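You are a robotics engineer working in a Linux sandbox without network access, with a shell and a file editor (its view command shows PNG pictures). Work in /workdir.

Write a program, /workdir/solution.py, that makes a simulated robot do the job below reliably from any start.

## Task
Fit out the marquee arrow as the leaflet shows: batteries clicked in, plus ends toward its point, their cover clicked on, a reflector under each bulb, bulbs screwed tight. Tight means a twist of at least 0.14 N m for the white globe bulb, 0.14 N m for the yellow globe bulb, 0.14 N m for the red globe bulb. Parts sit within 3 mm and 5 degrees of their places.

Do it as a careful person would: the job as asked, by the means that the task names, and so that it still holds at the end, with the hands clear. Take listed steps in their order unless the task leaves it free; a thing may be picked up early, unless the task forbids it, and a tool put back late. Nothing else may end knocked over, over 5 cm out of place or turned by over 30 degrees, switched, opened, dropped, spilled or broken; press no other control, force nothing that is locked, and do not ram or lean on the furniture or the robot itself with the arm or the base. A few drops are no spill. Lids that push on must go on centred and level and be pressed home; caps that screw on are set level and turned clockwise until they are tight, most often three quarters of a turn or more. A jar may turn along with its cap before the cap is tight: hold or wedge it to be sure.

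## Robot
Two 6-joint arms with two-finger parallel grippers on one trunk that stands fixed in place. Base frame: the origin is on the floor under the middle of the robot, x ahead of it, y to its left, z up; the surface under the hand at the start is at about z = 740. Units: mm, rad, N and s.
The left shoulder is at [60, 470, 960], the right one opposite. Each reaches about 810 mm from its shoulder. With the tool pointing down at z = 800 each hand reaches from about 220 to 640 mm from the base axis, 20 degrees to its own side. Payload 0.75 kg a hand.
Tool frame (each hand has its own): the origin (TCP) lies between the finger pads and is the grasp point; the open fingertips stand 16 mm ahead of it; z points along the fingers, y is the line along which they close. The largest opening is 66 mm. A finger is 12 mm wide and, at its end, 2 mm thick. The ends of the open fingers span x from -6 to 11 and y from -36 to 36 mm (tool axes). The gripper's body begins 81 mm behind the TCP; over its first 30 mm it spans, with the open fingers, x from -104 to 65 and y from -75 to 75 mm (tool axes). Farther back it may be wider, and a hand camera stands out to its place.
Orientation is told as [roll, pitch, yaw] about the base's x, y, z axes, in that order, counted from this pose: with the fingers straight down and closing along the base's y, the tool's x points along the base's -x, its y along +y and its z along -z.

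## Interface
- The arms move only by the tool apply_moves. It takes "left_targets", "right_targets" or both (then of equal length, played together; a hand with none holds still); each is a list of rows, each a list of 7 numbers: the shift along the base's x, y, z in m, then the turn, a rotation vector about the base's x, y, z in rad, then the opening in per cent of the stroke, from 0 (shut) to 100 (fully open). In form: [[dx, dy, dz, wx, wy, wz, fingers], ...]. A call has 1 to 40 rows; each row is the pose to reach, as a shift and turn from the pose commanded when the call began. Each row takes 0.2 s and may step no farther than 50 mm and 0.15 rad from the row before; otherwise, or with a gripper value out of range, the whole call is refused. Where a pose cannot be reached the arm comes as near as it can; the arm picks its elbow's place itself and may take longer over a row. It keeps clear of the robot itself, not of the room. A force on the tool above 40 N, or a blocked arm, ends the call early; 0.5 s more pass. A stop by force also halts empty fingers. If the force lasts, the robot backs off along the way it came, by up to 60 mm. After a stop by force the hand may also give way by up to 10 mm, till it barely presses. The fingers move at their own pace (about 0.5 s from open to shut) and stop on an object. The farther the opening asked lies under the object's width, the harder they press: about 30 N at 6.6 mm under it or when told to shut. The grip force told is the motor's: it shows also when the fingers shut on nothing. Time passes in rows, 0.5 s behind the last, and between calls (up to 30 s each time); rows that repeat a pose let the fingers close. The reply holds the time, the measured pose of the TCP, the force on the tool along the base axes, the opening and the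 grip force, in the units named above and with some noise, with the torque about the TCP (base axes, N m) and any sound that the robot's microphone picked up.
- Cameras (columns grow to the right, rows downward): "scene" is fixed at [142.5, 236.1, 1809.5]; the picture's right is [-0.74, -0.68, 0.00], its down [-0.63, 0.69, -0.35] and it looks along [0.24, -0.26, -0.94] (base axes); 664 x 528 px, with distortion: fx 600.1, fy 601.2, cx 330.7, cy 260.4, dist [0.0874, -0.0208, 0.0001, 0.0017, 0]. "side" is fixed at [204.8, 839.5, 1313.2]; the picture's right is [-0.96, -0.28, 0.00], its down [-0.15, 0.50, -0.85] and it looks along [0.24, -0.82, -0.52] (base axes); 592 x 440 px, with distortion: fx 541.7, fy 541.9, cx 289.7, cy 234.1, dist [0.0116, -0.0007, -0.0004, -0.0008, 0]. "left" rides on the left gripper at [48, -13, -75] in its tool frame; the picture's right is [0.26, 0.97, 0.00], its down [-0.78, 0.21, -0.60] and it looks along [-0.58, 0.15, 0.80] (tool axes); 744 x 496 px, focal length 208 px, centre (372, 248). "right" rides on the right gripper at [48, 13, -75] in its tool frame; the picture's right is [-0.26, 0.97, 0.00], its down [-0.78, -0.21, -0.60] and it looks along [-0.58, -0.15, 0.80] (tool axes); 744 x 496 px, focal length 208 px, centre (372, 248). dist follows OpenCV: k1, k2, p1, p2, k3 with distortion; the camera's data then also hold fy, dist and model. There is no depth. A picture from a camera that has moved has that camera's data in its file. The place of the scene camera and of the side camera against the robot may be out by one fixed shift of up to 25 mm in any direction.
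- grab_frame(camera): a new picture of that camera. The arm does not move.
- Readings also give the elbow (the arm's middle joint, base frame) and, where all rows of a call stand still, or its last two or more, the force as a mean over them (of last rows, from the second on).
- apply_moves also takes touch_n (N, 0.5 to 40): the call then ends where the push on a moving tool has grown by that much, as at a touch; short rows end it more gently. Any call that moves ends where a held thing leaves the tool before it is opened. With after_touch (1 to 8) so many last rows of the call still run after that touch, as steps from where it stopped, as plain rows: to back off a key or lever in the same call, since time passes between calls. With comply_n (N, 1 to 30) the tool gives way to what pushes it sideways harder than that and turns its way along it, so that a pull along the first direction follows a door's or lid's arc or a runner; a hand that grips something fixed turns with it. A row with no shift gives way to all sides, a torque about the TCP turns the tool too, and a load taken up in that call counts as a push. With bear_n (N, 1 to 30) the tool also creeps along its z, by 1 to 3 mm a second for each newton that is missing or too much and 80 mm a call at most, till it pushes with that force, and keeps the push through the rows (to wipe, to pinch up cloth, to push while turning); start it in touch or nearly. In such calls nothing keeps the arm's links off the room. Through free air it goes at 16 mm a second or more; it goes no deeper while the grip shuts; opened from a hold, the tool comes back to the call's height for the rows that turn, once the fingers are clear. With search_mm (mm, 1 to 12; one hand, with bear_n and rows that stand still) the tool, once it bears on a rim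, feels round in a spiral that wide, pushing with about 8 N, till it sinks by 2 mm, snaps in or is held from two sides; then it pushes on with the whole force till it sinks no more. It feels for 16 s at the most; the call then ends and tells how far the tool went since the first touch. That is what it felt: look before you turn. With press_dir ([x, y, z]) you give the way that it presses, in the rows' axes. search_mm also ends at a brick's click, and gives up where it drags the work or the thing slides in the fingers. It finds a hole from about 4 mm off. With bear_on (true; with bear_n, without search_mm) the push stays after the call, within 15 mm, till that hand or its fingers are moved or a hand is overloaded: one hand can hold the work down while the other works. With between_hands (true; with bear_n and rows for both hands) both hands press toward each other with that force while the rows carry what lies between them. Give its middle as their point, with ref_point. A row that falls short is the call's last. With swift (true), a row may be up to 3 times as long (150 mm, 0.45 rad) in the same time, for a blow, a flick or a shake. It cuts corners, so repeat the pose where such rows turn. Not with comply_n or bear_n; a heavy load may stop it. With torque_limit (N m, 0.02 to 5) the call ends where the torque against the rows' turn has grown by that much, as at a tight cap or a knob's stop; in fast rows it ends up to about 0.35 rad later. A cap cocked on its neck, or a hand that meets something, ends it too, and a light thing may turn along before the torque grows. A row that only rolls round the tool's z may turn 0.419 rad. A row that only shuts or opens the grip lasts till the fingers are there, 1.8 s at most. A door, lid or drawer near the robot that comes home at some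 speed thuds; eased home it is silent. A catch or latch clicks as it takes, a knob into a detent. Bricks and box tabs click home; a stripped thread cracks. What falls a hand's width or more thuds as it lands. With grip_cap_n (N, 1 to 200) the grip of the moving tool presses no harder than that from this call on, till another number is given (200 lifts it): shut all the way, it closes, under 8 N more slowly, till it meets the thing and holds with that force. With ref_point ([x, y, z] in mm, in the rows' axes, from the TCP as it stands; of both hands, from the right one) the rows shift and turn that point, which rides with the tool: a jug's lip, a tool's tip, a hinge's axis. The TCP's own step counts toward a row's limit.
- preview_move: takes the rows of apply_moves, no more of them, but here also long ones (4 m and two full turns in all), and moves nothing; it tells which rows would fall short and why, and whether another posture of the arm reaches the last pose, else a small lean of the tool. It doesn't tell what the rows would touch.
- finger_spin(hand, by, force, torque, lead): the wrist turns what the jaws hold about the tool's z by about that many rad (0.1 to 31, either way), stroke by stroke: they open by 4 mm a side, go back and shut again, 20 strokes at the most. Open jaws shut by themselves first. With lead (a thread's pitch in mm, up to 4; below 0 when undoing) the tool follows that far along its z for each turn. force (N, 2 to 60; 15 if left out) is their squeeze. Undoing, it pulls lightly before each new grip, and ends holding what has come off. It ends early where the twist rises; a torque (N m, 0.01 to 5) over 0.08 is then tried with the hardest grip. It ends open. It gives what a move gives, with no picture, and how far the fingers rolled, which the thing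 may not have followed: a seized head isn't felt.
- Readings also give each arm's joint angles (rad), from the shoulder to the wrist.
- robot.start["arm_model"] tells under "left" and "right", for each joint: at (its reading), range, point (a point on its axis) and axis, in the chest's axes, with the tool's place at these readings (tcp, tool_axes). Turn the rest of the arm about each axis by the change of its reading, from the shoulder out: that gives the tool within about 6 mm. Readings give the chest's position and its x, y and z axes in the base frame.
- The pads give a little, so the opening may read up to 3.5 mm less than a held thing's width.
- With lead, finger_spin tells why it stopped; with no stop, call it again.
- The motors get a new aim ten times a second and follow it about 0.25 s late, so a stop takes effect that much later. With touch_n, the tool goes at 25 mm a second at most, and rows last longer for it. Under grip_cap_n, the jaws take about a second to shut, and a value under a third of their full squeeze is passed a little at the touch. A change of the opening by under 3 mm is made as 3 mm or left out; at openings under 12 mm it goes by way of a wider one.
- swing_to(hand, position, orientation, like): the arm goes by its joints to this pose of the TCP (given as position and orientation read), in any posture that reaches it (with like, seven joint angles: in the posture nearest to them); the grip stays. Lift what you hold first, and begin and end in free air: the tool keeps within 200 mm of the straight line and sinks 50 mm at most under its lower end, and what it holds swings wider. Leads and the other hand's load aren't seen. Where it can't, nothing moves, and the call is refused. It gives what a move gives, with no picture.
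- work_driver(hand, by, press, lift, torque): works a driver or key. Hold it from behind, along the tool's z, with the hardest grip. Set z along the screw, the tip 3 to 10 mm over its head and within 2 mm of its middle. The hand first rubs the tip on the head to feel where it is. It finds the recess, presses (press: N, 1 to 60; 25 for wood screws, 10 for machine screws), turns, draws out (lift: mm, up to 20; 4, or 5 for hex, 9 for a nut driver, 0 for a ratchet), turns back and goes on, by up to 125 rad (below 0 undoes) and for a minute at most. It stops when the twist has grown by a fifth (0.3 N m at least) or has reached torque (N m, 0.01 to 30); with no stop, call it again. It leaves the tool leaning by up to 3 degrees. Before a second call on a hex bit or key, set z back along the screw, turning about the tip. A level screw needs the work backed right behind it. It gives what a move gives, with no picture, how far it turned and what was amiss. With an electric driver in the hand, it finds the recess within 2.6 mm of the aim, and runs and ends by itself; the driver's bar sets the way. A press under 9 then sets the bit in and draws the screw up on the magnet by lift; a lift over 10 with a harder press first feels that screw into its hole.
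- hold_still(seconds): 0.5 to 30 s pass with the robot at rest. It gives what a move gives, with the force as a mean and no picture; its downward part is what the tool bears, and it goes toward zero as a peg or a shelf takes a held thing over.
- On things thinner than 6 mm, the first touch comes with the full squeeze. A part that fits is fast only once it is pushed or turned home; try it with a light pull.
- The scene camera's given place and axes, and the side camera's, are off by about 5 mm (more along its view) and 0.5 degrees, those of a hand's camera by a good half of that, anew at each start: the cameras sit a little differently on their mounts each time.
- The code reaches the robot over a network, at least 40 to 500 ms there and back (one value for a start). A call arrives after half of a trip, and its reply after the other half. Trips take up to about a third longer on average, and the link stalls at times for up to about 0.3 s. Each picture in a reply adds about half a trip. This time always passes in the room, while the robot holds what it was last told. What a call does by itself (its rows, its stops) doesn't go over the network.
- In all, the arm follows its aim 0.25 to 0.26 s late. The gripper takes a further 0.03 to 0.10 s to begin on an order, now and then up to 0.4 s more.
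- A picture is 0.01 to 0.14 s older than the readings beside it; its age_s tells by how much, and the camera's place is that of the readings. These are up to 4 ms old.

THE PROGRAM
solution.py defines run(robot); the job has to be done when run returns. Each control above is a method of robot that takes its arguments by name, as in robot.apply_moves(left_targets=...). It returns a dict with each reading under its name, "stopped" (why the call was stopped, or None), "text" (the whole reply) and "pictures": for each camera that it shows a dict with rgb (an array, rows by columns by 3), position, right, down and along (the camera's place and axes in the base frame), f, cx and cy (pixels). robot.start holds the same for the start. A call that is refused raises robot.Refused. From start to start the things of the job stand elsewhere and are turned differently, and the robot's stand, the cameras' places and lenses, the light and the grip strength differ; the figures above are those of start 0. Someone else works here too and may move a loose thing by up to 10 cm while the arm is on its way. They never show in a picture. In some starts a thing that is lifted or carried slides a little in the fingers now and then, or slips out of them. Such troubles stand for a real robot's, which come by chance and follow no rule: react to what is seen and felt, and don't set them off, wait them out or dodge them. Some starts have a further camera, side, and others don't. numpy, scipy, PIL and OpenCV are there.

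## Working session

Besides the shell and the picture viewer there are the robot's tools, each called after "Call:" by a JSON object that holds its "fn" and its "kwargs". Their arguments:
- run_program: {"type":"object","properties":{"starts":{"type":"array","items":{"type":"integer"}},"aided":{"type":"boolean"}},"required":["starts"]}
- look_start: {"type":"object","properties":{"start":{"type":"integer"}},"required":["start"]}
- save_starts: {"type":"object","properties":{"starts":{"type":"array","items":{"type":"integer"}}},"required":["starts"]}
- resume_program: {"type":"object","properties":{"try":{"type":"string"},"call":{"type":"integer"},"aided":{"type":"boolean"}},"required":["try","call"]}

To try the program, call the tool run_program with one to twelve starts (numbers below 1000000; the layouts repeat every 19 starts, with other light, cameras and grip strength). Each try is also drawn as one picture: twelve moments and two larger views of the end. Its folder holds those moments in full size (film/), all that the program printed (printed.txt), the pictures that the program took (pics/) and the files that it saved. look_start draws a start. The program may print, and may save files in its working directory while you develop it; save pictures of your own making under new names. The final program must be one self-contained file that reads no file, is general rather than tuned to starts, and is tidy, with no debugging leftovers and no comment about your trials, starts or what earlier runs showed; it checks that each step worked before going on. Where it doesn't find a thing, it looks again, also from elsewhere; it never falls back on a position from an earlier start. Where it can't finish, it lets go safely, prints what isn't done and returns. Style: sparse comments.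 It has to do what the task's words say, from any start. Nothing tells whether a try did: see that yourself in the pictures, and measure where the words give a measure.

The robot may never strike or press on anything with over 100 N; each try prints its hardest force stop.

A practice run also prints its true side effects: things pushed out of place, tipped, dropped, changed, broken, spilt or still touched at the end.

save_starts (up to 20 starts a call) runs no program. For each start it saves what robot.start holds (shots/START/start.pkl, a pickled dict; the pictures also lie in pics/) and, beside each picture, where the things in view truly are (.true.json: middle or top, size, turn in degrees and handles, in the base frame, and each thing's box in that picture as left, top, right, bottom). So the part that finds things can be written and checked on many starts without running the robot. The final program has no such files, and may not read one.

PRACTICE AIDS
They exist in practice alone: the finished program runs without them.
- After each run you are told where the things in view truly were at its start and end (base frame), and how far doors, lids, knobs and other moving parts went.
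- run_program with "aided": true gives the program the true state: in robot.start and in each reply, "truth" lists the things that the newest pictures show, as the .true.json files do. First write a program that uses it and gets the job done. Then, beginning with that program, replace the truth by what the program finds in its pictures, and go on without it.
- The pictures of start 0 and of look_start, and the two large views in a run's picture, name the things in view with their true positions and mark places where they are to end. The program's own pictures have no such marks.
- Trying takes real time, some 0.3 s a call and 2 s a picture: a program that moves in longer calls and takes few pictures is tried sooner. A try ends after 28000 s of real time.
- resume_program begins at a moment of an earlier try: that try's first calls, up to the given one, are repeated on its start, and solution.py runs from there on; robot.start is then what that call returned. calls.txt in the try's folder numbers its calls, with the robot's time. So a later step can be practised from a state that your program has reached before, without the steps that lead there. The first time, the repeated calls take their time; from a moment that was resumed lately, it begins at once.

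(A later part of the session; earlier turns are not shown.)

```bash
cd /workdir; W=170 ./trc 025_start21 | grep -v -E "listed (white|yellow|red|refl|cover)" | head -75
```

```text
[17] calibrated left 6 1
[31] calibrated right 6 4
[32] arrow [458.27 21.61 -3.09] TRUE [457, 23, 752] y-178 t0
[32] listed battery [332. 392. 751.] 1.1 TRUE [335, 398, 751] y-90 t0
[32] listed battery [334. 254. 751.] 1.1 TRUE [335, 258, 751] y-90 t0
[32] listed battery [332. 324. 751.] 1.1 TRUE [335, 328, 751] y90 t0
[32] checkpoint ('battery', 0)
[32] route [[458.27, 21.61, -3.09], [368.27, 61.61, -2.7]] left (array([16.55, -63.9 , 25.]), 2.0000888986069337e-06) 13 13
[34] arrow [0.21 0.07 -0.67 -2.15 1. -0.06] 0.675 110
[37] pinch 2.7 [0.25 -0.58 1.73] TRUE [457, 23, 752] y-178 t0
[38] raise 8 18.6 [5.9 -6. -9.]
[39] slid 8 [2.88 -4.9 20.5 -0.02 -0.01 0.01] [5.9 -7. -7.8] [-0.22 0.16 -0.02] 3.1
[45] scene arrow (array([369.09, 60.75, -2.68]), 0.7807881773399015) had [372.04 56.69 -2.69] TRUE [368, 63, 752] y-154 t0
[47] inspect battery [334.53 394.85 751.91] [0.01 -1. 0.03] from [2.5 2.97 0.91] 0.837 41 TRUE [335, 398, 751] y-90 t0
[47] grasp [334.5 398.23 765.32] slant 0.0281 axis in hand [1. -0. -0.] True
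[50] near [0.26 -0.33 0.48] 0.694 34
[56] gripped 0 16.9 [4.31 0.58 6.84]
[57] TROUBLE the fingers missed the battery
[57] checkpoint trouble
[60] scene arrow (array([368.87, 60.79, -2.68]), 0.8029556650246306) had [369.09 60.75 -2.68] TRUE [368, 63, 752] y-154 t0
[60] listed battery [336. 254. 751.] 1.1 TRUE [337, 258, 751] y-90 t0
[60] listed battery [336. 394. 751.] 1.1 TRUE [339, 398, 751] y-91 t17
[60] listed battery [336. 324. 751.] 1.08 TRUE [338, 328, 751] y89 t1
[62] inspect battery [338.5 395.23 750.3] [-0. -1. 0.01] from [2.47 1.35 -0.7] 0.837 41 TRUE [339, 398, 751] y-91 t17
[62] grasp [338.5 398.36 763.77] slant 0.00916 axis in hand [1. -0. -0.] True
[65] near [-0.1 -0.02 0.55] 0.755 37
[69] gripped 12.8 22 [1.04 0.66 1.03]
[71] held [3.26 0.2 14.65] [1. -0.01 0.] moved [-0.4 -0.88 0.12 0.04 -4.54 0.42] 0.688 22 False
[73] held [4.61 -0.31 12.65] [1. -0. -0.02] moved [1.35 -0.5 -1.99 0.05 19.89 1.5] 0.788 26 False
[73] arrow [0.48 0.74 -0.34 -0.47 0.52 -3.45] 0.723 47
[75] held [4.81 -0.41 12.26] [1. -0.01 -0.03] moved [0.19 -0.1 -0.4 -0.02 13.53 -1.18] 0.656 21 False
[75] arrow [0.05 -0.26 -0.4 -0.92 0.79 0.09] 0.762 48
[79] peck 0 [0.52 1.08 10.] [-8.8 6.9 6.8] 
[84] peck 1 [1.62 -0.07 9.73] [-5.3 2.4 4.2] 
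[89] peck 2 [-0.54 1.26 9.72] [-2.5 1.9 7.6] 
[91] held [3.83 -0.19 12.53] [0.98 -0.01 0.19] moved [-0.97 0.22 0.27 0.63 -223.49 -6.16] 0.545 18 True
[91] arrow [0.15 -0.06 -0.24 -0.48 0.83 -0.81] 0.766 49
[94] held [3.96 -0.14 13.38] [0.96 -0. 0.27] moved [0.13 0.05 0.85 -1.52 -77.95 7.44] 0.676 23 True
[94] arrow [-0.13 -0.01 -0.52 -0.53 0.35 1.51] 0.718 56
[96] held [3.99 -0.01 13.46] [0.97 0. 0.26] moved [0.03 0.12 0.08 -1.42 11.8 5.37] 0.647 22 False
[96] arrow [-0.07 -0.01 -0.29 -0.11 0.57 -0.03] 0.763 58
[100] peck 3 [-3.17 3.25 12.49] [1.2 -0.9 5.3] 
[103] peck 4 [0.73 -0.27 6.21] [5.3 -3.3 4.3] 
[104] press 4 [-0.81 -0.06 6.14] [-3.9 1.3 1.9] 
[105] press 8 [-0.59 -0.34 4.91] [-5.1 3.8 5.3] 
[106] press 12 [-0.3 -0.31 3.73] [5.9 -5.1 13.2] 
[107] press 16 [-0.16 -0.28 3.29] [-1.3 -0.7 16.] 
[108] > heard: snap
[108] press 20 [-0.42 0. -1.37] [4.2 -4.5 17.5] heard: snap
[112] arrow [-0.22 -0.32 -0.2 -0.34 0.49 0.07] 0.756 65
[112] seated battery 0 [-0.79 -0.28 0.37 -8.68 17.18 8.66] 0.755 37 TRUE [492, 123, 756] y-154 t22
[112] checkpoint ('battery', 1)
[114] inspect battery [338.49 326.42 750.43] [0. 1. -0.] from [2.47 2.49 -0.57] 0.878 43 TRUE [339, 328, 751] y89 t0
[114] grasp [338.48 323.44 763.93] slant 0.00158 axis in hand [1. -0. -0.] True
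[117] near [-0.25 -0.23 -0.32] 0.633 31
[120] gripped 12.9 21.8 [-0.46 0.84 -0.78]
[122] held [2.73 -0.13 12.2] [1. -0.01 0.] moved [0.57 -0.61 -0.52 0.01 -2.14 -3.26] 0.533 16 False
[124] held [3.12 -0.06 11.37] [1. -0. -0.01] moved [0.39 0.07 -0.83 0.22 11.6 8.37] 0.667 20 False
[124] arrow [0.33 0.3 -0.17 -0.24 0.41 0.09] 0.757 53
[126] held [3.66 -0.12 10.54] [1. -0.01 -0.02] moved [0.54 -0.06 -0.82 0.1 5.7 -1.77] 0.633 19 False
[126] arrow [-0.14 0.22 -0.11 -0.12 0.46 -0.63] 0.687 46
[130] peck 0 [-1.37 1.75 12.5] [-4.2 2.6 6.] 
[135] peck 1 [0.19 0.79 10.46] [-6.8 6.3 5.5] 
[140] peck 2 [1.51 -0.23 6.36] [-0.8 1.7 3.6] 
[141] press 4 [-1.16 -0.57 5.46] [3.9 -3.5 3.4] 
[142] press 8 [-1.16 -0.36 4.96] [-6.5 5.8 6.5] 
[143] press 12 [-1.09 -0.37 3.97] [-5.7 4.5 10.1] 
[144] press 16 [-0.99 -0.37 3.77] [-5. 2.7 13.7] 
[145] press 20 [-1.06 -0.47 3.16] [-1.2 1.4 16.7] 
[146] press 24 [-1.22 -0.34 -1.28] [7.8 -6.6 16.2] 
[147] press 28 [-1.11 -0.17 -2.49] [1.4 -1. 23.4] 
[150] held [2.49 -0.28 7.52] [1. -0.01 0.09] moved [-1.17 -0.16 -3.02 0.03 -100.45 -0.36] 0.581 18 True
[150] arrow [-2.34 -0.13 0.33 -0.02 -0.22 4.77] 0.21 13
[150] TROUBLE the arrow is not where it was
[150] checkpoint trouble
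```

```bash
cd /workdir && ls && wc -l src/*.py && cat src/a_core.py
```

```text
build.py
dev
pics
py
runs
shots
solution.py
src
start0
sub.py
tmp
trc
  369 src/a_core.py
  253 src/b_see.py
   84 src/c_cal.py
  131 src/d_parts.py
  183 src/e_survey.py
  233 src/f_bench.py
  543 src/g_hand.py
  269 src/h_job.py
 2065 total
"""Fits out the marquee arrow: batteries, cover, reflectors, bulbs."""
import copy
import itertools
import math
from collections import namedtuple
from functools import cached_property, lru_cache

import cv2
import numpy as np
from scipy.optimize import least_squares
from scipy.sparse import csgraph, csr_matrix
from scipy.spatial.transform import Rotation

from harness import P, checkpoint, tb  #D
cv2.setNumThreads(1)

TABLE = 740.0
UP = np.array([0.0, 0.0, 1.0])
DOWNWARD = np.diag([-1.0, 1.0, -1.0])
STROKE = 66.0
PLATE_FRONT, PLATE_TOP = 177.0, 834.0  # the plate that the arms stand on


class Trouble(Exception):
    """A step did not work."""


# ---------------------------------------------------------------- geometry

def vec(*values):
    return np.array(values, float)


def norm(v):
    return float(np.linalg.norm(v))


def unit(v):
    return v / (np.linalg.norm(v, axis=-1, keepdims=True) + 1e-12)


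def rot(v):
    return cv2.Rodrigues(np.asarray(v, float))[0]


def rotvec(R):
    return Rotation.from_matrix(R).as_rotvec()


def rot_y(a):
    c, s = math.cos(a), math.sin(a)
    return np.array([[c, 0, s], [0, 1, 0], [-s, 0, c]])


def rot_z(a):
    c, s = math.cos(a), math.sin(a)
    return np.array([[c, -s, 0], [s, c, 0], [0, 0, 1]])


def wrap(a):
    return (a + math.pi) % (2 * math.pi) - math.pi


def heading(v):
    return math.atan2(v[1], v[0])


def angle(a, b):
    return math.acos(np.clip(unit(a) @ unit(b), -1, 1))


def turn_onto(a, b):
    """The least rotation that takes direction a to direction b."""
    return rot(unit(np.cross(a, b)) * angle(a, b))


def framed(z, x):
    """The rotation with that z axis whose x axis is nearest to x."""
    y = unit(np.cross(z, x))
    return np.c_[np.cross(y, z), y, z]


class Pose:
    def __init__(self, p, R=None):
        self.p = np.array(p, float)
        self.R = np.eye(3) if R is None else R

    def __mul__(self, other):
        return Pose(self.p + self.R @ other.p, self.R @ other.R)

    def __call__(self, points):
        return np.asarray(points, float) @ self.R.T + self.p

    @property
    def inv(self):
        return Pose(-self.R.T @ self.p, self.R.T)

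    @property
    def yaw(self):
        return heading(self.R[:, 0])

    def shifted(self, d):
        return Pose(self.p + d, self.R)

    def nudged(self, x):
        return Pose(self.p + x[:3], rot(x[3:]) @ self.R)

    def minus(self, other):
        return np.r_[self.p - other.p, rotvec(self.R @ other.R.T)]


def flat(x, y, yaw, z=TABLE):
    return Pose([x, y, z], rot_z(yaw))


def pointing(p, yaw, lean=0.0):
    """Tool pose, fingers down, that leans toward its yaw about the closing line."""
    return Pose(p, rot_z(yaw) @ rot_y(-lean) @ DOWNWARD)


# -------------------------------------------------------------------- arms

class Chain:
    """Kinematics of one arm. Errors: 6 joint zeros, 3 shifts, 2 tilts, 3 lengths."""

    def __init__(self, model, chest, errors=np.zeros(14)):
        self.model, self.chest = model, chest
        points = np.array(model['point'])
        upper = points[3] - points[1]
        hand = np.array(model['tcp']) - points[5]
        side = model['axis'][0][2]
        self.signs = vec(side, 1, 1, side, 1, side)
        self.bend = math.atan2(norm(upper[:2]), upper[2]) - model['at'][1]
        self.lengths = vec(norm(upper), norm(points[5] - points[3]), norm(hand)) + errors[11:]
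        self.zeros = errors[:6]
        self.base = Pose(chest + points[1] + errors[6:9], rot(np.r_[errors[9:11], 0]))
        self.limits = np.delete(model['range'], 2, 0)

    def frames(self, q):
        q = q + self.zeros
        waist = self.base.R @ rot_z(q[0])
        elbow = self.base.p + self.lengths[0] * (waist @ rot_y(q[1] + self.bend))[:, 2]
        forearm = waist @ rot_y(q[1] + q[2]) @ rot_z(q[3])
        wrist = elbow + self.lengths[1] * forearm[:, 2]
        R = forearm @ rot_y(q[4]) @ rot_z(q[5])
        points = [self.base.p, self.base.p, elbow, wrist, wrist, wrist]
        axes = [waist[:, 2], waist[:, 1], waist[:, 1], forearm[:, 2], forearm[:, 1], R[:, 2]]
        return Pose(wrist + self.lengths[2] * R[:, 2], R), np.array(points), np.array(axes)

    def pose(self, q):
        return self.frames(q)[0]

    def jacobian(self, q):
        tool, points, axes = self.frames(q)
        return np.vstack([np.cross(axes, tool.p - points).T, axes.T])

    def span(self, tool):
        return norm(tool.p - self.lengths[2] * tool.R[:, 2] - self.base.p)

    def joints(self, tool, slack=1e-6):
        """Elbow-up joint angles; out of reach the arm is stretched toward the pose."""
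        tool = self.base.inv * tool
        a, b, c = self.lengths
        w = tool.p - c * tool.R[:, 2]
        d = min(norm(w), a + b - slack)
        q0 = heading(w)
        inner = math.acos(np.clip((a * a + d * d - b * b) / (2 * a * d), -1, 1))
        q1 = math.atan2(norm(w[:2]), w[2]) - inner - self.bend
        q2 = math.acos(np.clip((d * d - a * a - b * b) / (2 * a * b), -1, 1)) + self.bend
        M = (rot_z(q0) @ rot_y(q1 + q2)).T @ tool.R
        wrist = heading(M[:, 2]), math.acos(np.clip(M[2, 2], -1, 1)), math.atan2(M[2, 1], -M[2, 0])
        return vec(q0, q1, q2, *wrist) - self.zeros


class Arm:
    """Moves one arm in calibrated space and makes up for its joints' friction."""

    STIFFNESS = vec(150, 235, 235, 20, 20, 10)
    NOISE = vec(1.2, 2.0, 2.5, 4.0, 3.5, 4.0) * 1e-3
    SPAN = 594.0

    def __init__(self, robot, name):
        start = robot.start
        self.robot, self.name = robot, name
        self.side = 1 if name == 'left' else -1
        self.nominal = self.chain = Chain(start['arm_model'][name], np.array(start['chest position']))
        along = unit(vec(-0.5766, 0.1528 * self.side, 0.8026))
        right = unit(np.cross(np.cross(along, [0.256 * self.side, 0.9667, 0]), along))
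        self.nominal_mount = self.mount = Pose([48.2, -12.75 * self.side, -75.0],
                                               np.c_[right, np.cross(along, right), along])
        self.opening = STROKE
        self.read(start)
        self.command = Pose(self.nominal.pose(self.q).p, DOWNWARD)
        self.aim = self.nominal.joints(self.command)
        self.bias, self.play = np.zeros(6), vec(5.5, 12, 7.5, 2, 1.5, 4) * 1e-3
        self.bias = self.aim - self.aim_for(self.q)
        self.doubt = np.tile(np.diag([0.01, 0.002]) ** 2, (6, 1, 1))
        self.lost, self.heard, self.held, self.load = False, '', None, np.zeros(6)

    @property
    def tool(self):
        return self.chain.pose(self.q)

    def read(self, reply):
        def get(key):
            return np.array(reply[f'{self.name}_{key}'], float)

        turn = Rotation.from_euler('xyz', get('orientation')).as_matrix()
        self.q = self.nominal.joints(Pose(get('position'), turn @ DOWNWARD))
        self.width = float(get('width'))
        self.force, self.torque = get('wrist_force'), get('torque')
        self.reply = reply

    def reaches(self, tool, margin=0.0):
        if self.chain.span(tool) > self.SPAN - margin:
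            return False
        q = self.chain.joints(tool)
        inside = (q > self.chain.limits[:, 0] + 0.1) & (q < self.chain.limits[:, 1] - 0.1)
        if not (inside.all() and q[4] > 0.3 and abs(q[3]) < 1.5):
            return False
        if tool.p[0] > PLATE_FRONT + 160:
            return True
        points = self.nominal.pose(q)(gripper_points(STROKE))
        return not ((points[:, 0] < PLATE_FRONT + 8) & (points[:, 2] < PLATE_TOP + 8)).any()

    def line(self, q, goal, pace=45.0):
        """Joint rows of an eased straight move from the joints q."""
        start, end = self.chain.pose(q), self.chain.joints(goal, 3.0)
        change = goal.minus(start)
        lean = np.cross(start.R[:, 2], goal.R[:, 2])
        lean = unit(lean) * angle(start.R[:, 2], goal.R[:, 2])
        steps = max(norm(change[:3]) / pace, norm(change[3:]) / 0.14, np.abs(end - q).max() / 0.2)
        count = int(1.3 * steps) + 2
        rows = []
        for t in np.linspace(0, 1, count + 1)[1:]:
            s = t + 0.3 * t * t * (1 - t) * 3 - 0.3 * t * (1 - t) ** 2
            row = self.chain.joints(Pose(start.p + s * change[:3], rot(s * lean) @ start.R), 3.0)
            row[5] = q[5] + s * (end[5] - q[5])
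            rows.append(row)
        return rows

    def stretch(self, q):
        """How much more than usual the arm's own weight loads the shoulder."""
        wrist = self.nominal.frames(q)[1][3] - self.nominal.base.p
        return vec(0, norm(wrist[:2]) / 555 - 0.72, 0, 0, 0, 0)

    def aim_for(self, q, way=0):
        """The motor aims under which the joints, coming that way, stop at q."""
        stretch = self.stretch(q)
        return q + self.bias - 0.04 * stretch + way * (1 + stretch) * self.play

    def aims(self, rows):
        """Motor aims that lead each joint through its friction; and each joint's last way."""
        aims, last, aim, way = [], self.q, self.aim - self.load, np.zeros(6)
        for row in rows:
            moving = np.abs(row - last) > 7e-4
            way = np.where(moving, np.sign(row - last), way)
            aim = np.where(moving, self.aim_for(row, way), aim)
            last = np.where(moving, row, last)
            aims.append(aim)
        return aims, way

    def strain(self, q, force):
        return self.chain.jacobian(q)[:3].T @ force / 1000 / self.STIFFNESS

    def send(self, aims, opening=None, **options):
        """Plays motor aims, split to the robot's limits; returns why it stopped, if it did."""
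        if opening is not None:
            self.opening = min(opening, STROKE)
        rows, last, self.heard = [], self.aim, ''
        for aim in aims:
            step = self.nominal.pose(aim).minus(self.nominal.pose(last))
            rolls = np.abs(aim - last)[:5].max() < 1e-9
            turn = abs(aim - last)[5] / 0.4 if rolls else norm(step[3:]) / 0.145
            parts = int(max(norm(step[:3]) / 48, turn)) + 1
            rows += [last + (aim - last) * (k + 1) / parts for k in range(parts)]
            last = aim
        while rows:
            targets = []
            for aim in rows[:40]:
                change = self.nominal.pose(aim).minus(self.command)
                if norm(change[3:]) > 2.9:
                    break
                targets.append([*(change[:3] / 1000), *change[3:], 100 * self.opening / STROKE])
            try:
                reply = self.robot.apply_moves(**{self.name + '_targets': targets}, **options)
            except self.robot.Refused as refusal:
                raise Trouble(str(refusal))
            self.aim = rows[len(targets) - 1]
            self.command = self.nominal.pose(self.aim)
            rows = rows[len(targets):]
            self.read(reply)
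            self.heard += ' '.join(line for line in reply['text'].splitlines() if line.startswith('heard'))
            if reply['stopped']:
                self.resync()
                return reply['stopped']
        return None

    def resync(self):
        """Guesses the robot's commanded pose after the robot itself has changed it."""
        self.aim, self.lost, self.load = self.aim_for(self.q), True, np.zeros(6)
        self.command = self.nominal.pose(self.aim)

    def follow(self, rows, opening=None, force=None, **options):
        """Moves through joint rows against a force; with none it learns the joints' sag and friction."""
        before = self.q
        aims, way = self.aims(rows)
        forces = np.broadcast_to(0 if force is None else force, (len(rows), 3))
        loads = np.array([self.strain(row, force) for row, force in zip(rows, forces)])
        self.load = loads[-1]
        stopped = self.send(aims + loads, opening, **options)
        if force is None and not stopped:
            if not self.lost and norm(self.tool.p - self.chain.pose(rows[-1]).p) > 30:
                self.resync()
                return 'the arm fell short'
            self.learn(way, np.abs(np.array(rows) - before).max(0))
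        return stopped

    def learn(self, way, travel):
        if self.lost:
            self.aim, self.lost = self.aim_for(self.q, way), False
            self.command = self.nominal.pose(self.aim)
            self.doubt[:, 0, 0] += (2 * self.NOISE + self.play * (way == 0)) ** 2
            return
        self.doubt[:, 0, 0] += (0.25 * self.NOISE) ** 2 + (0.012 * min(travel[:5].max(), 0.4)) ** 2
        self.doubt[:, 1, 1] += (0.002 * min(travel[:5].max(), 0.4)) ** 2
        surprises = self.aim - self.aim_for(self.q, way)
        for k in np.flatnonzero(way):
            h = vec(1, way[k])
            gain = self.doubt[k] @ h / (h @ self.doubt[k] @ h + self.NOISE[k] ** 2)
            self.bias[k] += gain[0] * surprises[k]
            self.play[k] = max(0, self.play[k] + gain[1] * surprises[k])
            self.doubt[k] -= np.outer(gain, h @ self.doubt[k])

    def move(self, *goals, opening=None, pace=45.0, force=None):
        rows = [self.q]
        for goal in goals:
            rows += self.line(rows[-1], goal, pace)
        stopped = self.follow(rows[1:], opening, force)
        if stopped:
            raise Trouble(stopped)

    def settle(self, goal, within=0.6, tries=4):
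        """Corrects the pose until the tool is within so many mm of the goal."""
        for _ in range(tries):
            error = self.tool.minus(goal)
            if norm(error[:3] * [1, 1, 0.5]) + 30 * norm(error[3:]) < within + 0.15:
                break
            self.move(goal, pace=12.0)

    def bear(self, q, force):
        """Presses with a force from where the joints q would put the tool."""
        self.load = self.strain(q, force)
        aim = self.aim_for(q) + self.load
        return self.send([(self.aim + aim) / 2, aim])

    def relax(self):
        return self.bear(self.q, np.zeros(3))

    def grip(self, opening, force=200):
        self.send([self.aim] * 2, opening, grip_cap_n=force)

    def look(self):
        picture = self.robot.grab_frame(camera=self.name)['pictures'][self.name]
        view = View(picture)
        self.q = view.q = self.nominal.joints(view.pose * self.nominal_mount.inv)
        view.arm, view.width = self, self.width
        view.pose = self.tool * self.mount
        return view
```

```bash
cd /workdir && cat src/g_hand.py | head -420
```

```text
# ---------------------------------------------------------------- handling

# point: the part's point that lies on the pads, at pad. rest: the height of its origin on the ground.
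# rim: the height over its seat at which a part that misses is caught. through: below this it has entered.
Kind = namedtuple('Kind', 'model point pad width squeeze rest rim through turns')
KINDS = {'battery': Kind(battery_model, vec(0, 0, 0), vec(3, 0, 13.5), 14, 200, 7, 14, 9.5, [0]),
         'cover': Kind(cover_model, vec(0, 0, 15), vec(3, 0, 12), 10, 200, 0, 7, 6.8, [0, math.pi]),
         'reflector': Kind(reflector_model, vec(0, 0, 16), vec(2.5, 0, 8), 48, 12, 0, 18.5, 15.5, ROUND)}
KINDS.update(dict.fromkeys(BULBS, Kind(bulb_model, vec(0, 0, 0), vec(0, 0, 5), 40, 15, 18.5, 11.8, 10.4, -ROUND)))
IN_RACK, LYING_TILT, MOST_SLANT = RACK_TOP + 25, math.radians(69), 0.68
NO_FORCE = np.zeros(3)
ORIENTATIONS = [pointing([0, 0, 0], yaw, lean).R @ rot([roll, 0, 0]) for yaw in np.radians(np.arange(0, 360, 15))
                for lean in (0, 0.15, -0.15, 0.3, -0.3, 0.45, -0.45, 0.58, -0.58, 0.68, -0.68, -0.8, -0.92) for roll in (0, 0.3, -0.3)]
WALL_GRIPS = [Pose(point - WALL / 2 * out + 9 * UP, R).shifted(R @ vec(-3, 0, -16) + 5 * abs(lean) * UP)
              for a, b, along, out in walls() for way in (1, -1) for lean in (0, 0.3, -0.3, 0.5, -0.5)
              for R in [pointing(a, heading(way * along), lean).R]
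              for point in np.linspace(a + 20 * along, b - 20 * along, int(norm(b - a) / 14))]


def slant(tool):
    return angle(tool.R[:, 2], -UP)


def central(grip):
    """Whether a wall grip is near enough to the arrow's middle to take most of its weight."""
    return norm((grip.p - WEIGHT_CENTRE)[:2]) < 75


def placements(held, seat):
    """Tool poses for a held part in a seat, for each turn of it that fits."""
    return [seat * Pose([0, 0, 0], rot_z(turn)) * held.pose.inv for turn in KINDS[held.kind].turns]


def best(options, complaint):
    """The thing of least cost among (cost, thing) pairs."""
    if not options:
        raise Trouble(complaint)
    return min(options, key=lambda option: option[0])[1]


class Hand(Arm):
    """An arm that handles the parts on a bench. What it holds has its pose in the tool frame."""

    bench = None

    def park(self):
        goal = pointing([270, 560 * self.side, 1000], 0.2 * self.side)
        if norm(self.tool.p - goal.p) > 40:
            self.travel(goal)

    def travel(self, goal, opening=None):
        """Goes up, across and down to a pose, no higher than it has to."""
        start, level = self.tool, TABLE

        def raised(pose):
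            return pose.shifted(UP * max(0, level - pose.p[2]))

        if self.bench:
            points = gripper_points(round(max(self.width, opening or 0)))
            if self.held:
                points = np.vstack([points, self.held.surface])
            poses = [start] + [self.chain.pose(q) for q in self.line(self.q, goal, 12.0)]
            room = headroom(widened(self.bench.heights(), 10), poses, points)
            level = max(pose.p[2] - gap for pose, gap in zip(poses, room)) + 8
        goals = [raised(start)] * int(level > start.p[2] + 2) + [raised(goal)] + [goal] * int(level > goal.p[2])
        self.move(*goals, opening=opening)

    def rate(self, poses, heights, opening):
        """For each pose a cost that grows as room gets scarce; infinite if it is blocked or out of reach."""
        costs = np.array([0.0 if self.reaches(pose, 3) else np.inf for pose in poses])
        usable = np.flatnonzero(costs == 0)
        if len(usable):
            for margin, cost in ((2, np.inf), (5, 0.5), (9, 0.15)):
                room = headroom(widened(heights, margin), [poses[k] for k in usable], gripper_points(round(opening)))
                costs[usable[room < 0]] += cost
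        for k in usable:
            costs[k] += 0.02 * abs(self.chain.joints(poses[k])[5]) + 0.01 * max(0, self.chain.span(poses[k]) - 570)
        return costs

    def see_arrow(self, view):
        """Corrects the arrow's pose from a picture."""
        view = view.past(self.held) if self.held else view
        bench, model = self.bench, arrow_model(self.bench.fitted)
        fit = Fit([view], model, bench.arrow, [6, 6, 1, 0.003, 0.003, 0.04], (10, 6, 4, 3, 2))
        P('arrow', fit.pose.minus(bench.arrow) * [1, 1, 1, 1e3, 1e3, 1e3], fit.score, fit.count)  #D
        if fit.score < 0.45 or fit.count < 30:
            raise Trouble('the arrow is not where it was')
        bench.arrow = flat(*state_of(fit.pose), ARROW_FOOT)
        return fit.pose

    def holds(self, name):
        return abs(self.width - KINDS[name].width + 1.7) < 3.5

    def see_held(self, view):
        """Corrects the held part's pose in the hand."""
        held, kind = self.held, KINDS[self.held.kind]
        if not self.holds(held.kind):
            raise Trouble(f'the {held.kind} is not between the fingers')
        point = held.pose(kind.point)
        guesses = [Pose(point * [1, 0, 1], rot_y(turn)) * held.pose.shifted(-point) for turn in (0, 0.12, -0.12, 0.25, -0.25)]
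        views, spread = [view.within(self.tool)], [2, 0.5, 2, 0.04, 0.08, 0.04]
        fit = Fit(views, kind.model, guesses[0], spread, (5, 3, 2, 2))
        wider = locate(views, kind.model, guesses, disc(8)[:, [0, 2, 1]], spread)
        fit = wider if wider.count > 1.15 * fit.count + 2 else fit
        P('held', fit.pose.p, fit.pose.R[:, 2], 'moved', fit.pose.minus(held.pose) * [1, 1, 1, 1e3, 1e3, 1e3], fit.score, fit.count, fit is wider)  #D
        if fit.score < 0.4:
            raise Trouble(f'the {held.kind} is not seen in the hand')
        held.pose = fit.pose
        if held.kind == 'battery':
            held.pose = Pose(fit.pose.p, framed(fit.pose.R[:, 2], UP))

    # Taking a part

    def inspect(self, part):
        """Finds a loose part's exact pose from above it."""
        kind, pose = KINDS[part.kind], part.pose
        guesses = [pose.nudged(vec(0, 0, rise, 0, 0, turn)) for rise in (0, 5, -5)
                   for turn in ((0,) if part.kind == 'reflector' else (0, 0.09, -0.09, 0.18, -0.18))]
        fit = locate([self.look()], kind.model, guesses, disc(12), [4, 4, 3, 0.03, 0.03, 0.08])
        P('inspect', part.kind, fit.pose.p, fit.pose.R[:, 2], 'from', fit.pose.p - pose.p, fit.score, fit.count, tb(part.kind, pose.p))  #D
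        if fit.score < 0.5 or fit.count < 15:
            raise Missing(part)
        part.pose = fit.pose
        if part.kind == 'battery':
            part.pose = Pose(fit.pose.p, framed(fit.pose.R[:, 2], -UP))

    def inspect_bulb(self, part):
        """Finds a bulb's globe and, from several sides unless it stands in the rack, its axis."""
        bench, views, centre, axis = self.bench, [], part.pose.p, np.zeros(3)
        ray = (centre - part.eye) / (centre - part.eye)[2]
        guesses = [Pose(centre + ray * (z - centre[2])) for z in TABLE + np.arange(18, 64, 6)]
        for _ in range(4):
            poses = [Pose(centre + 62 * UP - 5 * R[:, 2], R) for R in ORIENTATIONS]
            eyes = np.array([pose(self.mount.p) for pose in poses])
            costs = self.rate(poses, bench.heights(), STROKE) + [slant(pose) ** 2 for pose in poses]
            costs += 3 * np.maximum(0, unit(eyes - centre) @ axis - 0.2)
            if views:
                costs -= np.min([np.linalg.norm(eyes - view.pose.p, axis=1) for view in views], 0) / 70
            self.travel(best([option for option in zip(costs, poses) if option[0] < 9], 'a bulb is out of reach'), STROKE)
            view = self.look()
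            fit = locate([view], globe_model, guesses, disc(6 if views else 12), [4, 4, 4, 0.01, 0.01, 0.01])
            P('globe', fit.pose.p, 'from', fit.pose.p - centre, fit.score, fit.count, tb(part.kind, centre))  #D
            if fit.score < 0.5 or fit.count < 12:
                raise Missing(part)
            centre = centre if views else fit.pose.p
            view.pose = view.pose.shifted(centre - fit.pose.p)
            views.append(view)
            part.pose, ground = Pose(centre), bench.ground_at(centre)
            guesses = [Pose(centre + z * UP) for z in (0, 3, -3)]
            if ground == RACK_TOP and abs(centre[2] - IN_RACK) < 4:
                return
            axis, score = bulb_axis(views, centre)
            P('axis', axis, math.degrees(angle(axis, UP)), score)  #D
            if views[1:] and (score > 5 * len(views) + 2 or (score > 9 and len(views) == 4)):
                guess = Pose(centre, turn_onto(UP, axis))
                part.pose = Fit(views, bulb_model, guess, [1, 1, 1, 0.08, 0.08, 0.08], (3, 2, 2)).pose
                return
            axis = axis * (score > 6)
        if centre[2] - ground < 28:
            raise Trouble('the base of a bulb is not seen')

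    def grasps(self, part):
        """Costs and tool poses for gripping a loose part."""
        kind, axes = KINDS[part.kind], part.pose.R
        if part.kind in BULBS:
            turns = [R for R in ORIENTATIONS if abs(R[:, 1] @ axes[:, 2]) < 0.72]
        else:
            level = axes @ LYING.R.T if part.kind == 'battery' else axes
            turns = [level @ pointing(UP, yaw, lean).R for lean in (0, 0.15, -0.15, 0.3, -0.3, 0.45, -0.45)
                     for yaw in (ROUND[::2] if part.kind == 'reflector' else (0, math.pi))]
        poses = [Pose(part.pose(kind.point) - R @ kind.pad, R) for R in turns]
        costs = self.rate(poses, self.bench.heights(part), kind.width + 12)
        costs += [4 * max(0, abs(R[:, 1] @ axes[:, 2]) - 0.35) for R in turns]
        return [(cost + slant(pose) ** 2, pose) for cost, pose in zip(costs, poses) if cost < np.inf]

    def placings(self, held, seat, heights):
        """Costs and tool poses for a held part in a seat."""
        kind, poses = KINDS[held.kind], placements(held, seat)
        clear = UP * (kind.rim + 6) * (held.kind == 'battery')
        return self.rate([pose.shifted(clear) for pose in poses], heights, kind.width + 8), poses

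    def grasp_for(self, part, seat):
        """The best grasp from which a part can go straight into its seat, or None."""
        heights, options = self.bench.heights(part), []
        for cost, tool in self.grasps(part):
            held = Part(part.kind, tool.inv * part.pose)
            if part.kind in BULBS:
                base = -held.pose.R[:, 2]
                if angle(base, UP) > MOST_SLANT or abs(base[1]) > 0.4 or (base[0] < 0.1 and angle(part.pose.R[:, 2], UP) > 0.1):
                    continue
                cost += 1.5 * angle(base, UP) ** 2 + 0.5 * abs(base[1])
            options.append((cost, tool, held))
        found, holds = [], set()
        for cost, tool, held in sorted(options, key=lambda option: option[0]):
            if found and cost > min(total for total, _ in found):
                break
            hold = tuple((held.pose.R[:, 2] * 12).round())
            if hold in holds:
                continue
            holds.add(hold)
            if part.kind in BULBS:
                extra = 0 if len(self.stroke(held, seat, heights)) > 5 else np.inf
            else:
                extra = self.placings(held, seat, heights)[0].min()
            found += [(cost + extra, tool)] * bool(extra < np.inf)
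        return best(found, None) if found else None

    def take(self, part, k):
        """Picks a part up; tells whether it is held so that it can go into seat k."""
        kind, seat = KINDS[part.kind], self.bench.arrow * self.bench.seat(part.kind, k)
        opening = kind.width + 14

        def choose():
            tool = self.grasp_for(part, seat)
            return tool or best(self.grasps(part), f'a {part.kind} cannot be gripped'), tool is not None

        if part.kind in BULBS:
            self.inspect_bulb(part)
            if part.near(seat, 6):
                self.bench.begun = part.kind, k
                raise Trouble('the bulb stands in its socket')
        else:
            self.travel(choose()[0].shifted(40 * UP), STROKE)
            self.inspect(part)
        tool, direct = choose()
        P('grasp', tool.p, 'slant', slant(tool), 'axis in hand', tool.R.T @ part.pose.R[:, 2], direct)  #D
        self.travel(tool.shifted(40 * UP), opening)
        self.move(tool.shifted(8 * UP))
        fit = Fit([self.look()], kind.model, part.pose, [3, 3, 2, 0.02, 0.02, 0.02], (6, 4, 3, 2))
        P('near', fit.pose.p - part.pose.p, fit.score, fit.count)  #D
        if fit.score < 0.4:
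            raise Missing(part)
        tool, part.pose = tool.shifted(fit.pose.p - part.pose.p), fit.pose
        self.move(tool, pace=12.0)
        self.settle(tool, 0.9)
        self.grip(0, kind.squeeze)
        P('gripped', self.width, self.reply[self.name + '_grasp_force'], self.tool.minus(tool)[:3])  #D
        self.bench.loose.remove(part)
        if not self.holds(part.kind):
            self.grip(opening)
            raise Trouble(f'the fingers missed the {part.kind}')
        self.held = Part(part.kind, self.tool.inv * part.pose)
        self.move(self.tool.shifted(28 * UP))
        self.see_held(self.look())
        return direct

    # Putting it in or down

    def let_go(self, wider=8):
        opening, self.held = min(self.width + wider, STROKE), None
        self.relax()
        for _ in range(3):
            self.grip(opening)
            if self.width > opening - 2:
                return
        raise Trouble('the fingers do not open')

    def layings(self):
        """Tool poses that lay the held part on free ground, the handiest first; and how it then lies."""
        bench, held, kind = self.bench, self.held, KINDS[self.held.kind]
        heights = bench.heights()
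        free = (widened(heights, 44) + widened(-heights, 44) < 1) & (bench.inside > 40) & (heights < TRAY_FLOOR + 0.5)
        room = np.minimum(cv2.distanceTransform(np.uint8(heights < TRAY_RIM + 1), cv2.DIST_L2, 5) * PIXEL, 70)
        tolls = np.linalg.norm(GRID - self.tool.p[:2], axis=-1) - 60 * (heights - TABLE) - 12 * room + np.where(free, 0, np.inf)
        resting = LYING_TILT if held.kind in BULBS else math.pi / 2 * (held.kind == 'battery')
        tilts = np.array([abs(angle(R @ held.pose.R[:, 2], UP) - resting) for R in ORIENTATIONS])
        turns = [(2 * tilt, R, (held.surface @ R[2]).min()) for tilt, R in zip(tilts, ORIENTATIONS) if tilt < tilts.min() + 0.15]
        while tolls.min() < np.inf:
            spot = GRID[np.unravel_index(np.argmin(tolls), tolls.shape)]
            tolls[np.linalg.norm(GRID - spot, axis=-1) < 50] = np.inf
            poses = [Pose([*(spot - R[:2] @ held.pose.p), bench.ground_at(spot) - low], R) for _, R, low in turns]
            costs = self.rate(poses, heights, kind.width + 12) + [turn[0] + slant(pose) ** 2 for turn, pose in zip(turns, poses)]
            ways = set()
            for k in np.argsort(costs)[:np.isfinite(costs).sum()]:
                pose = poses[k] * held.pose
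                way = heading(pose.R[:, 2]) * (resting > 0)
                if round(way / 0.5) not in ways:
                    ways.add(round(way / 0.5))
                    pose = Pose(pose.p, rot_z(way) @ rot_y(resting)) if held.kind in BULBS else pose
                    yield poses[k], Part(held.kind, pose, pose.p + UP)

    def put_down(self, seat=None):
        """Lays the held part down, if it can so that it can be taken for its seat even should it roll a little."""
        options = []
        for tool, part in itertools.islice(self.layings(), 40 if seat else 1):
            base, good = Pose(part.pose([0, 0, -BULB_LENGTH])), 0
            for roll in (0, 0.2, -0.2) if seat else ():
                if not self.grasp_for(Part(part.kind, base * Pose([0, 0, 0], rot_z(roll)) * base.inv * part.pose), seat):
                    break
                good += 1
            options.append((-good, (tool, part)))
            if good == 3:
                break
        tool, part = best(options, f'there is no room to put the {self.held.kind} down')
        P('put down', tool.p, slant(tool), (tool.R @ self.held.pose.R)[:, 2], len(options), min(cost for cost, _ in options))  #D
        self.travel(tool.shifted(20 * UP))
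        self.move(tool, pace=12.0, force=NO_FORCE)
        self.let_go(14)
        self.move(self.tool.shifted(40 * UP))
        self.bench.loose.append(part)

    def placing(self, seat):
        """The tool's best pose for putting the held part in a seat."""
        heights = self.bench.heights()
        if self.held.kind in BULBS:
            options = [(0, pose) for pose in self.stroke(self.held, seat, heights)[:1]]
        else:
            options = [option for option in zip(*self.placings(self.held, seat, heights)) if option[0] < np.inf]
        if not options:
            raise Awkward(f'the {self.held.kind} cannot be put in as it is held')
        return best(options, None)

    def approach(self, k, tool=None):
        """Brings the held part just over seat k; the seat's pose and the tool's pose for it, as pictures have them."""
        kind, local = KINDS[self.held.kind], self.bench.seat(self.held.kind, k)
        for _ in range(8):
            near, hold = tool is not None, self.held.pose.R[:, 2]
            if near:
                self.move(tool.shifted((kind.rim + 3) * UP), pace=15.0)
            else:
                tool = self.placing(self.bench.arrow * local)
                self.travel(tool.shifted((kind.rim + 14) * UP))
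            view = self.look()
            self.see_held(view)
            seat = Pose(self.see_arrow(view)(local.p), self.bench.arrow.R @ local.R)
            tool = min(placements(self.held, seat), key=lambda pose: norm(pose.minus(tool)[3:]))
            if angle(hold, self.held.pose.R[:, 2]) > 0.12 or not self.reaches(tool, -5):
                self.move(self.tool.shifted(12 * UP))
                tool = None
            elif near:
                return seat, tool
        raise Awkward(f'the {self.held.kind} keeps sliding in the fingers')

    def entries(self, k):
        """Lowers the held part at seat k, again and again round the aim; yields whenever it gets past the rim."""
        kind, tool = KINDS[self.held.kind], None
        for n in range(24):
            if n % 3 == 0:
                seat, tool = self.approach(k, tool)
            beside = tool.shifted(rot_z(2.4 * n)[:, 0] * 0.55 * math.sqrt(max(0, n - 2)))
            if n % 3:
                self.move(beside.shifted((kind.rim + 2) * UP), pace=12.0)
            self.settle(beside.shifted((kind.rim + 2) * UP), 0.6, 3)
            self.move(beside.shifted((kind.through - 2.5) * UP), pace=4.0, force=NO_FORCE)
            P('peck', n, self.bench.arrow.R.T @ (self.tool(self.held.pose.p) - seat.p), self.force, self.heard)  #D
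            if self.over(seat) < kind.through:
                yield seat, beside
        raise Awkward(f'the {self.held.kind} does not go in')

    def over(self, seat):
        """The held part's height over its seat."""
        return (self.tool(self.held.pose.p) - seat.p)[2]

    def click_in(self, k):
        for seat, tool in self.entries(k):
            for force in range(4, 32, 4):
                if not self.heard:
                    self.bear(self.chain.joints(tool.shifted(self.over(seat) * UP)), -force * UP)
                    P('press', force, self.tool(self.held.pose.p) - seat.p, self.force, self.heard)  #D
            if self.heard:
                return self.let_go(6)
            self.relax()

    def set_in(self, k):
        seat, _ = next(self.entries(k))
        self.move(self.tool.shifted((0.5 - self.over(seat)) * UP), pace=6.0, force=NO_FORCE)
        P('set', self.tool(self.held.pose.p) - seat.p, self.force)  #D
        if self.over(seat) > 4:
            raise Trouble('the reflector sticks on its socket')
        self.let_go()

    def seated(self, name, k):
        """Rises, and tells whether one of some pictures shows a part in its seat."""
        model = globe_model if name in BULBS else seated_reflector_model if name == 'reflector' else KINDS[name].model
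        for rise, turn in ((30, 0), (10, 0.6), (10, 0.6)):
            turn *= np.sign(self.q[5])
            self.move(Pose(self.tool.p + rise * UP, self.tool.R @ rot_z(-turn)))
            view = self.look()
            seat = self.see_arrow(view) * self.bench.seat(name, k)
            fit = Fit([view], model, seat, [2, 2, 3, 0.06, 0.06, 0.06], (5, 3, 2, 2))
            error = fit.pose.minus(seat)
            P('seated', name, k, error * [1, 1, 1, 1e3, 1e3, 1e3], fit.score, fit.count, tb(name, seat.p))  #D
            if fit.score > 0.42 and norm(error[:3]) < 2.8 and angle(fit.pose.R[:, 2], seat.R[:, 2]) < 0.08:
                return True
        return False

    # Screwing a bulb in

    def stroke(self, held, seat, heights):
        """The longest run of tool poses that turns a held bulb clockwise in its socket."""
        costs, poses = self.placings(held, seat, heights)
        runs = [[]]
        for cost, pose in zip(np.tile(costs, 2), poses * 2):
            if cost == np.inf:
                runs.append([])
            else:
                runs[-1].append(pose)
        return max(runs, key=len)[:len(poses) - 3]

    def turn(self, push):
        """One clockwise stroke from where the tool is; tells whether a rising twist ended it."""
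        step, start, heights = ROUND[1] / 1.25, self.tool, widened(self.bench.heights(), 2)
        axis, rows = Pose(start(self.held.pose.p)), [self.q]
        while len(rows) < 45:
            turned = step * len(rows)
            pose = axis * Pose(-UP * PITCH * turned / (2 * math.pi), rot_z(-turned)) * axis.inv * start
            q = self.chain.joints(pose)
            blocked = headroom(heights, [pose], gripper_points(KINDS[self.held.kind].width + 8))[0] < 0
            if blocked or not self.reaches(pose, -5) or np.abs(q - rows[-1]).max() > 0.5:
                break
            rows.append(q)
        if len(rows) < 2:
            raise Trouble('there is no room to turn the bulb')
        stopped = self.follow(rows[1:], force=-push * UP, torque_limit=0.2)
        P('turn', len(rows) * step, self.q[5] - rows[0][5], self.tool(self.held.pose.p) - axis.p, self.force, self.torque, self.width, self.heard)  #D
        if stopped and 'torque' not in stopped:
            raise Trouble(stopped)
        return bool(stopped)
```

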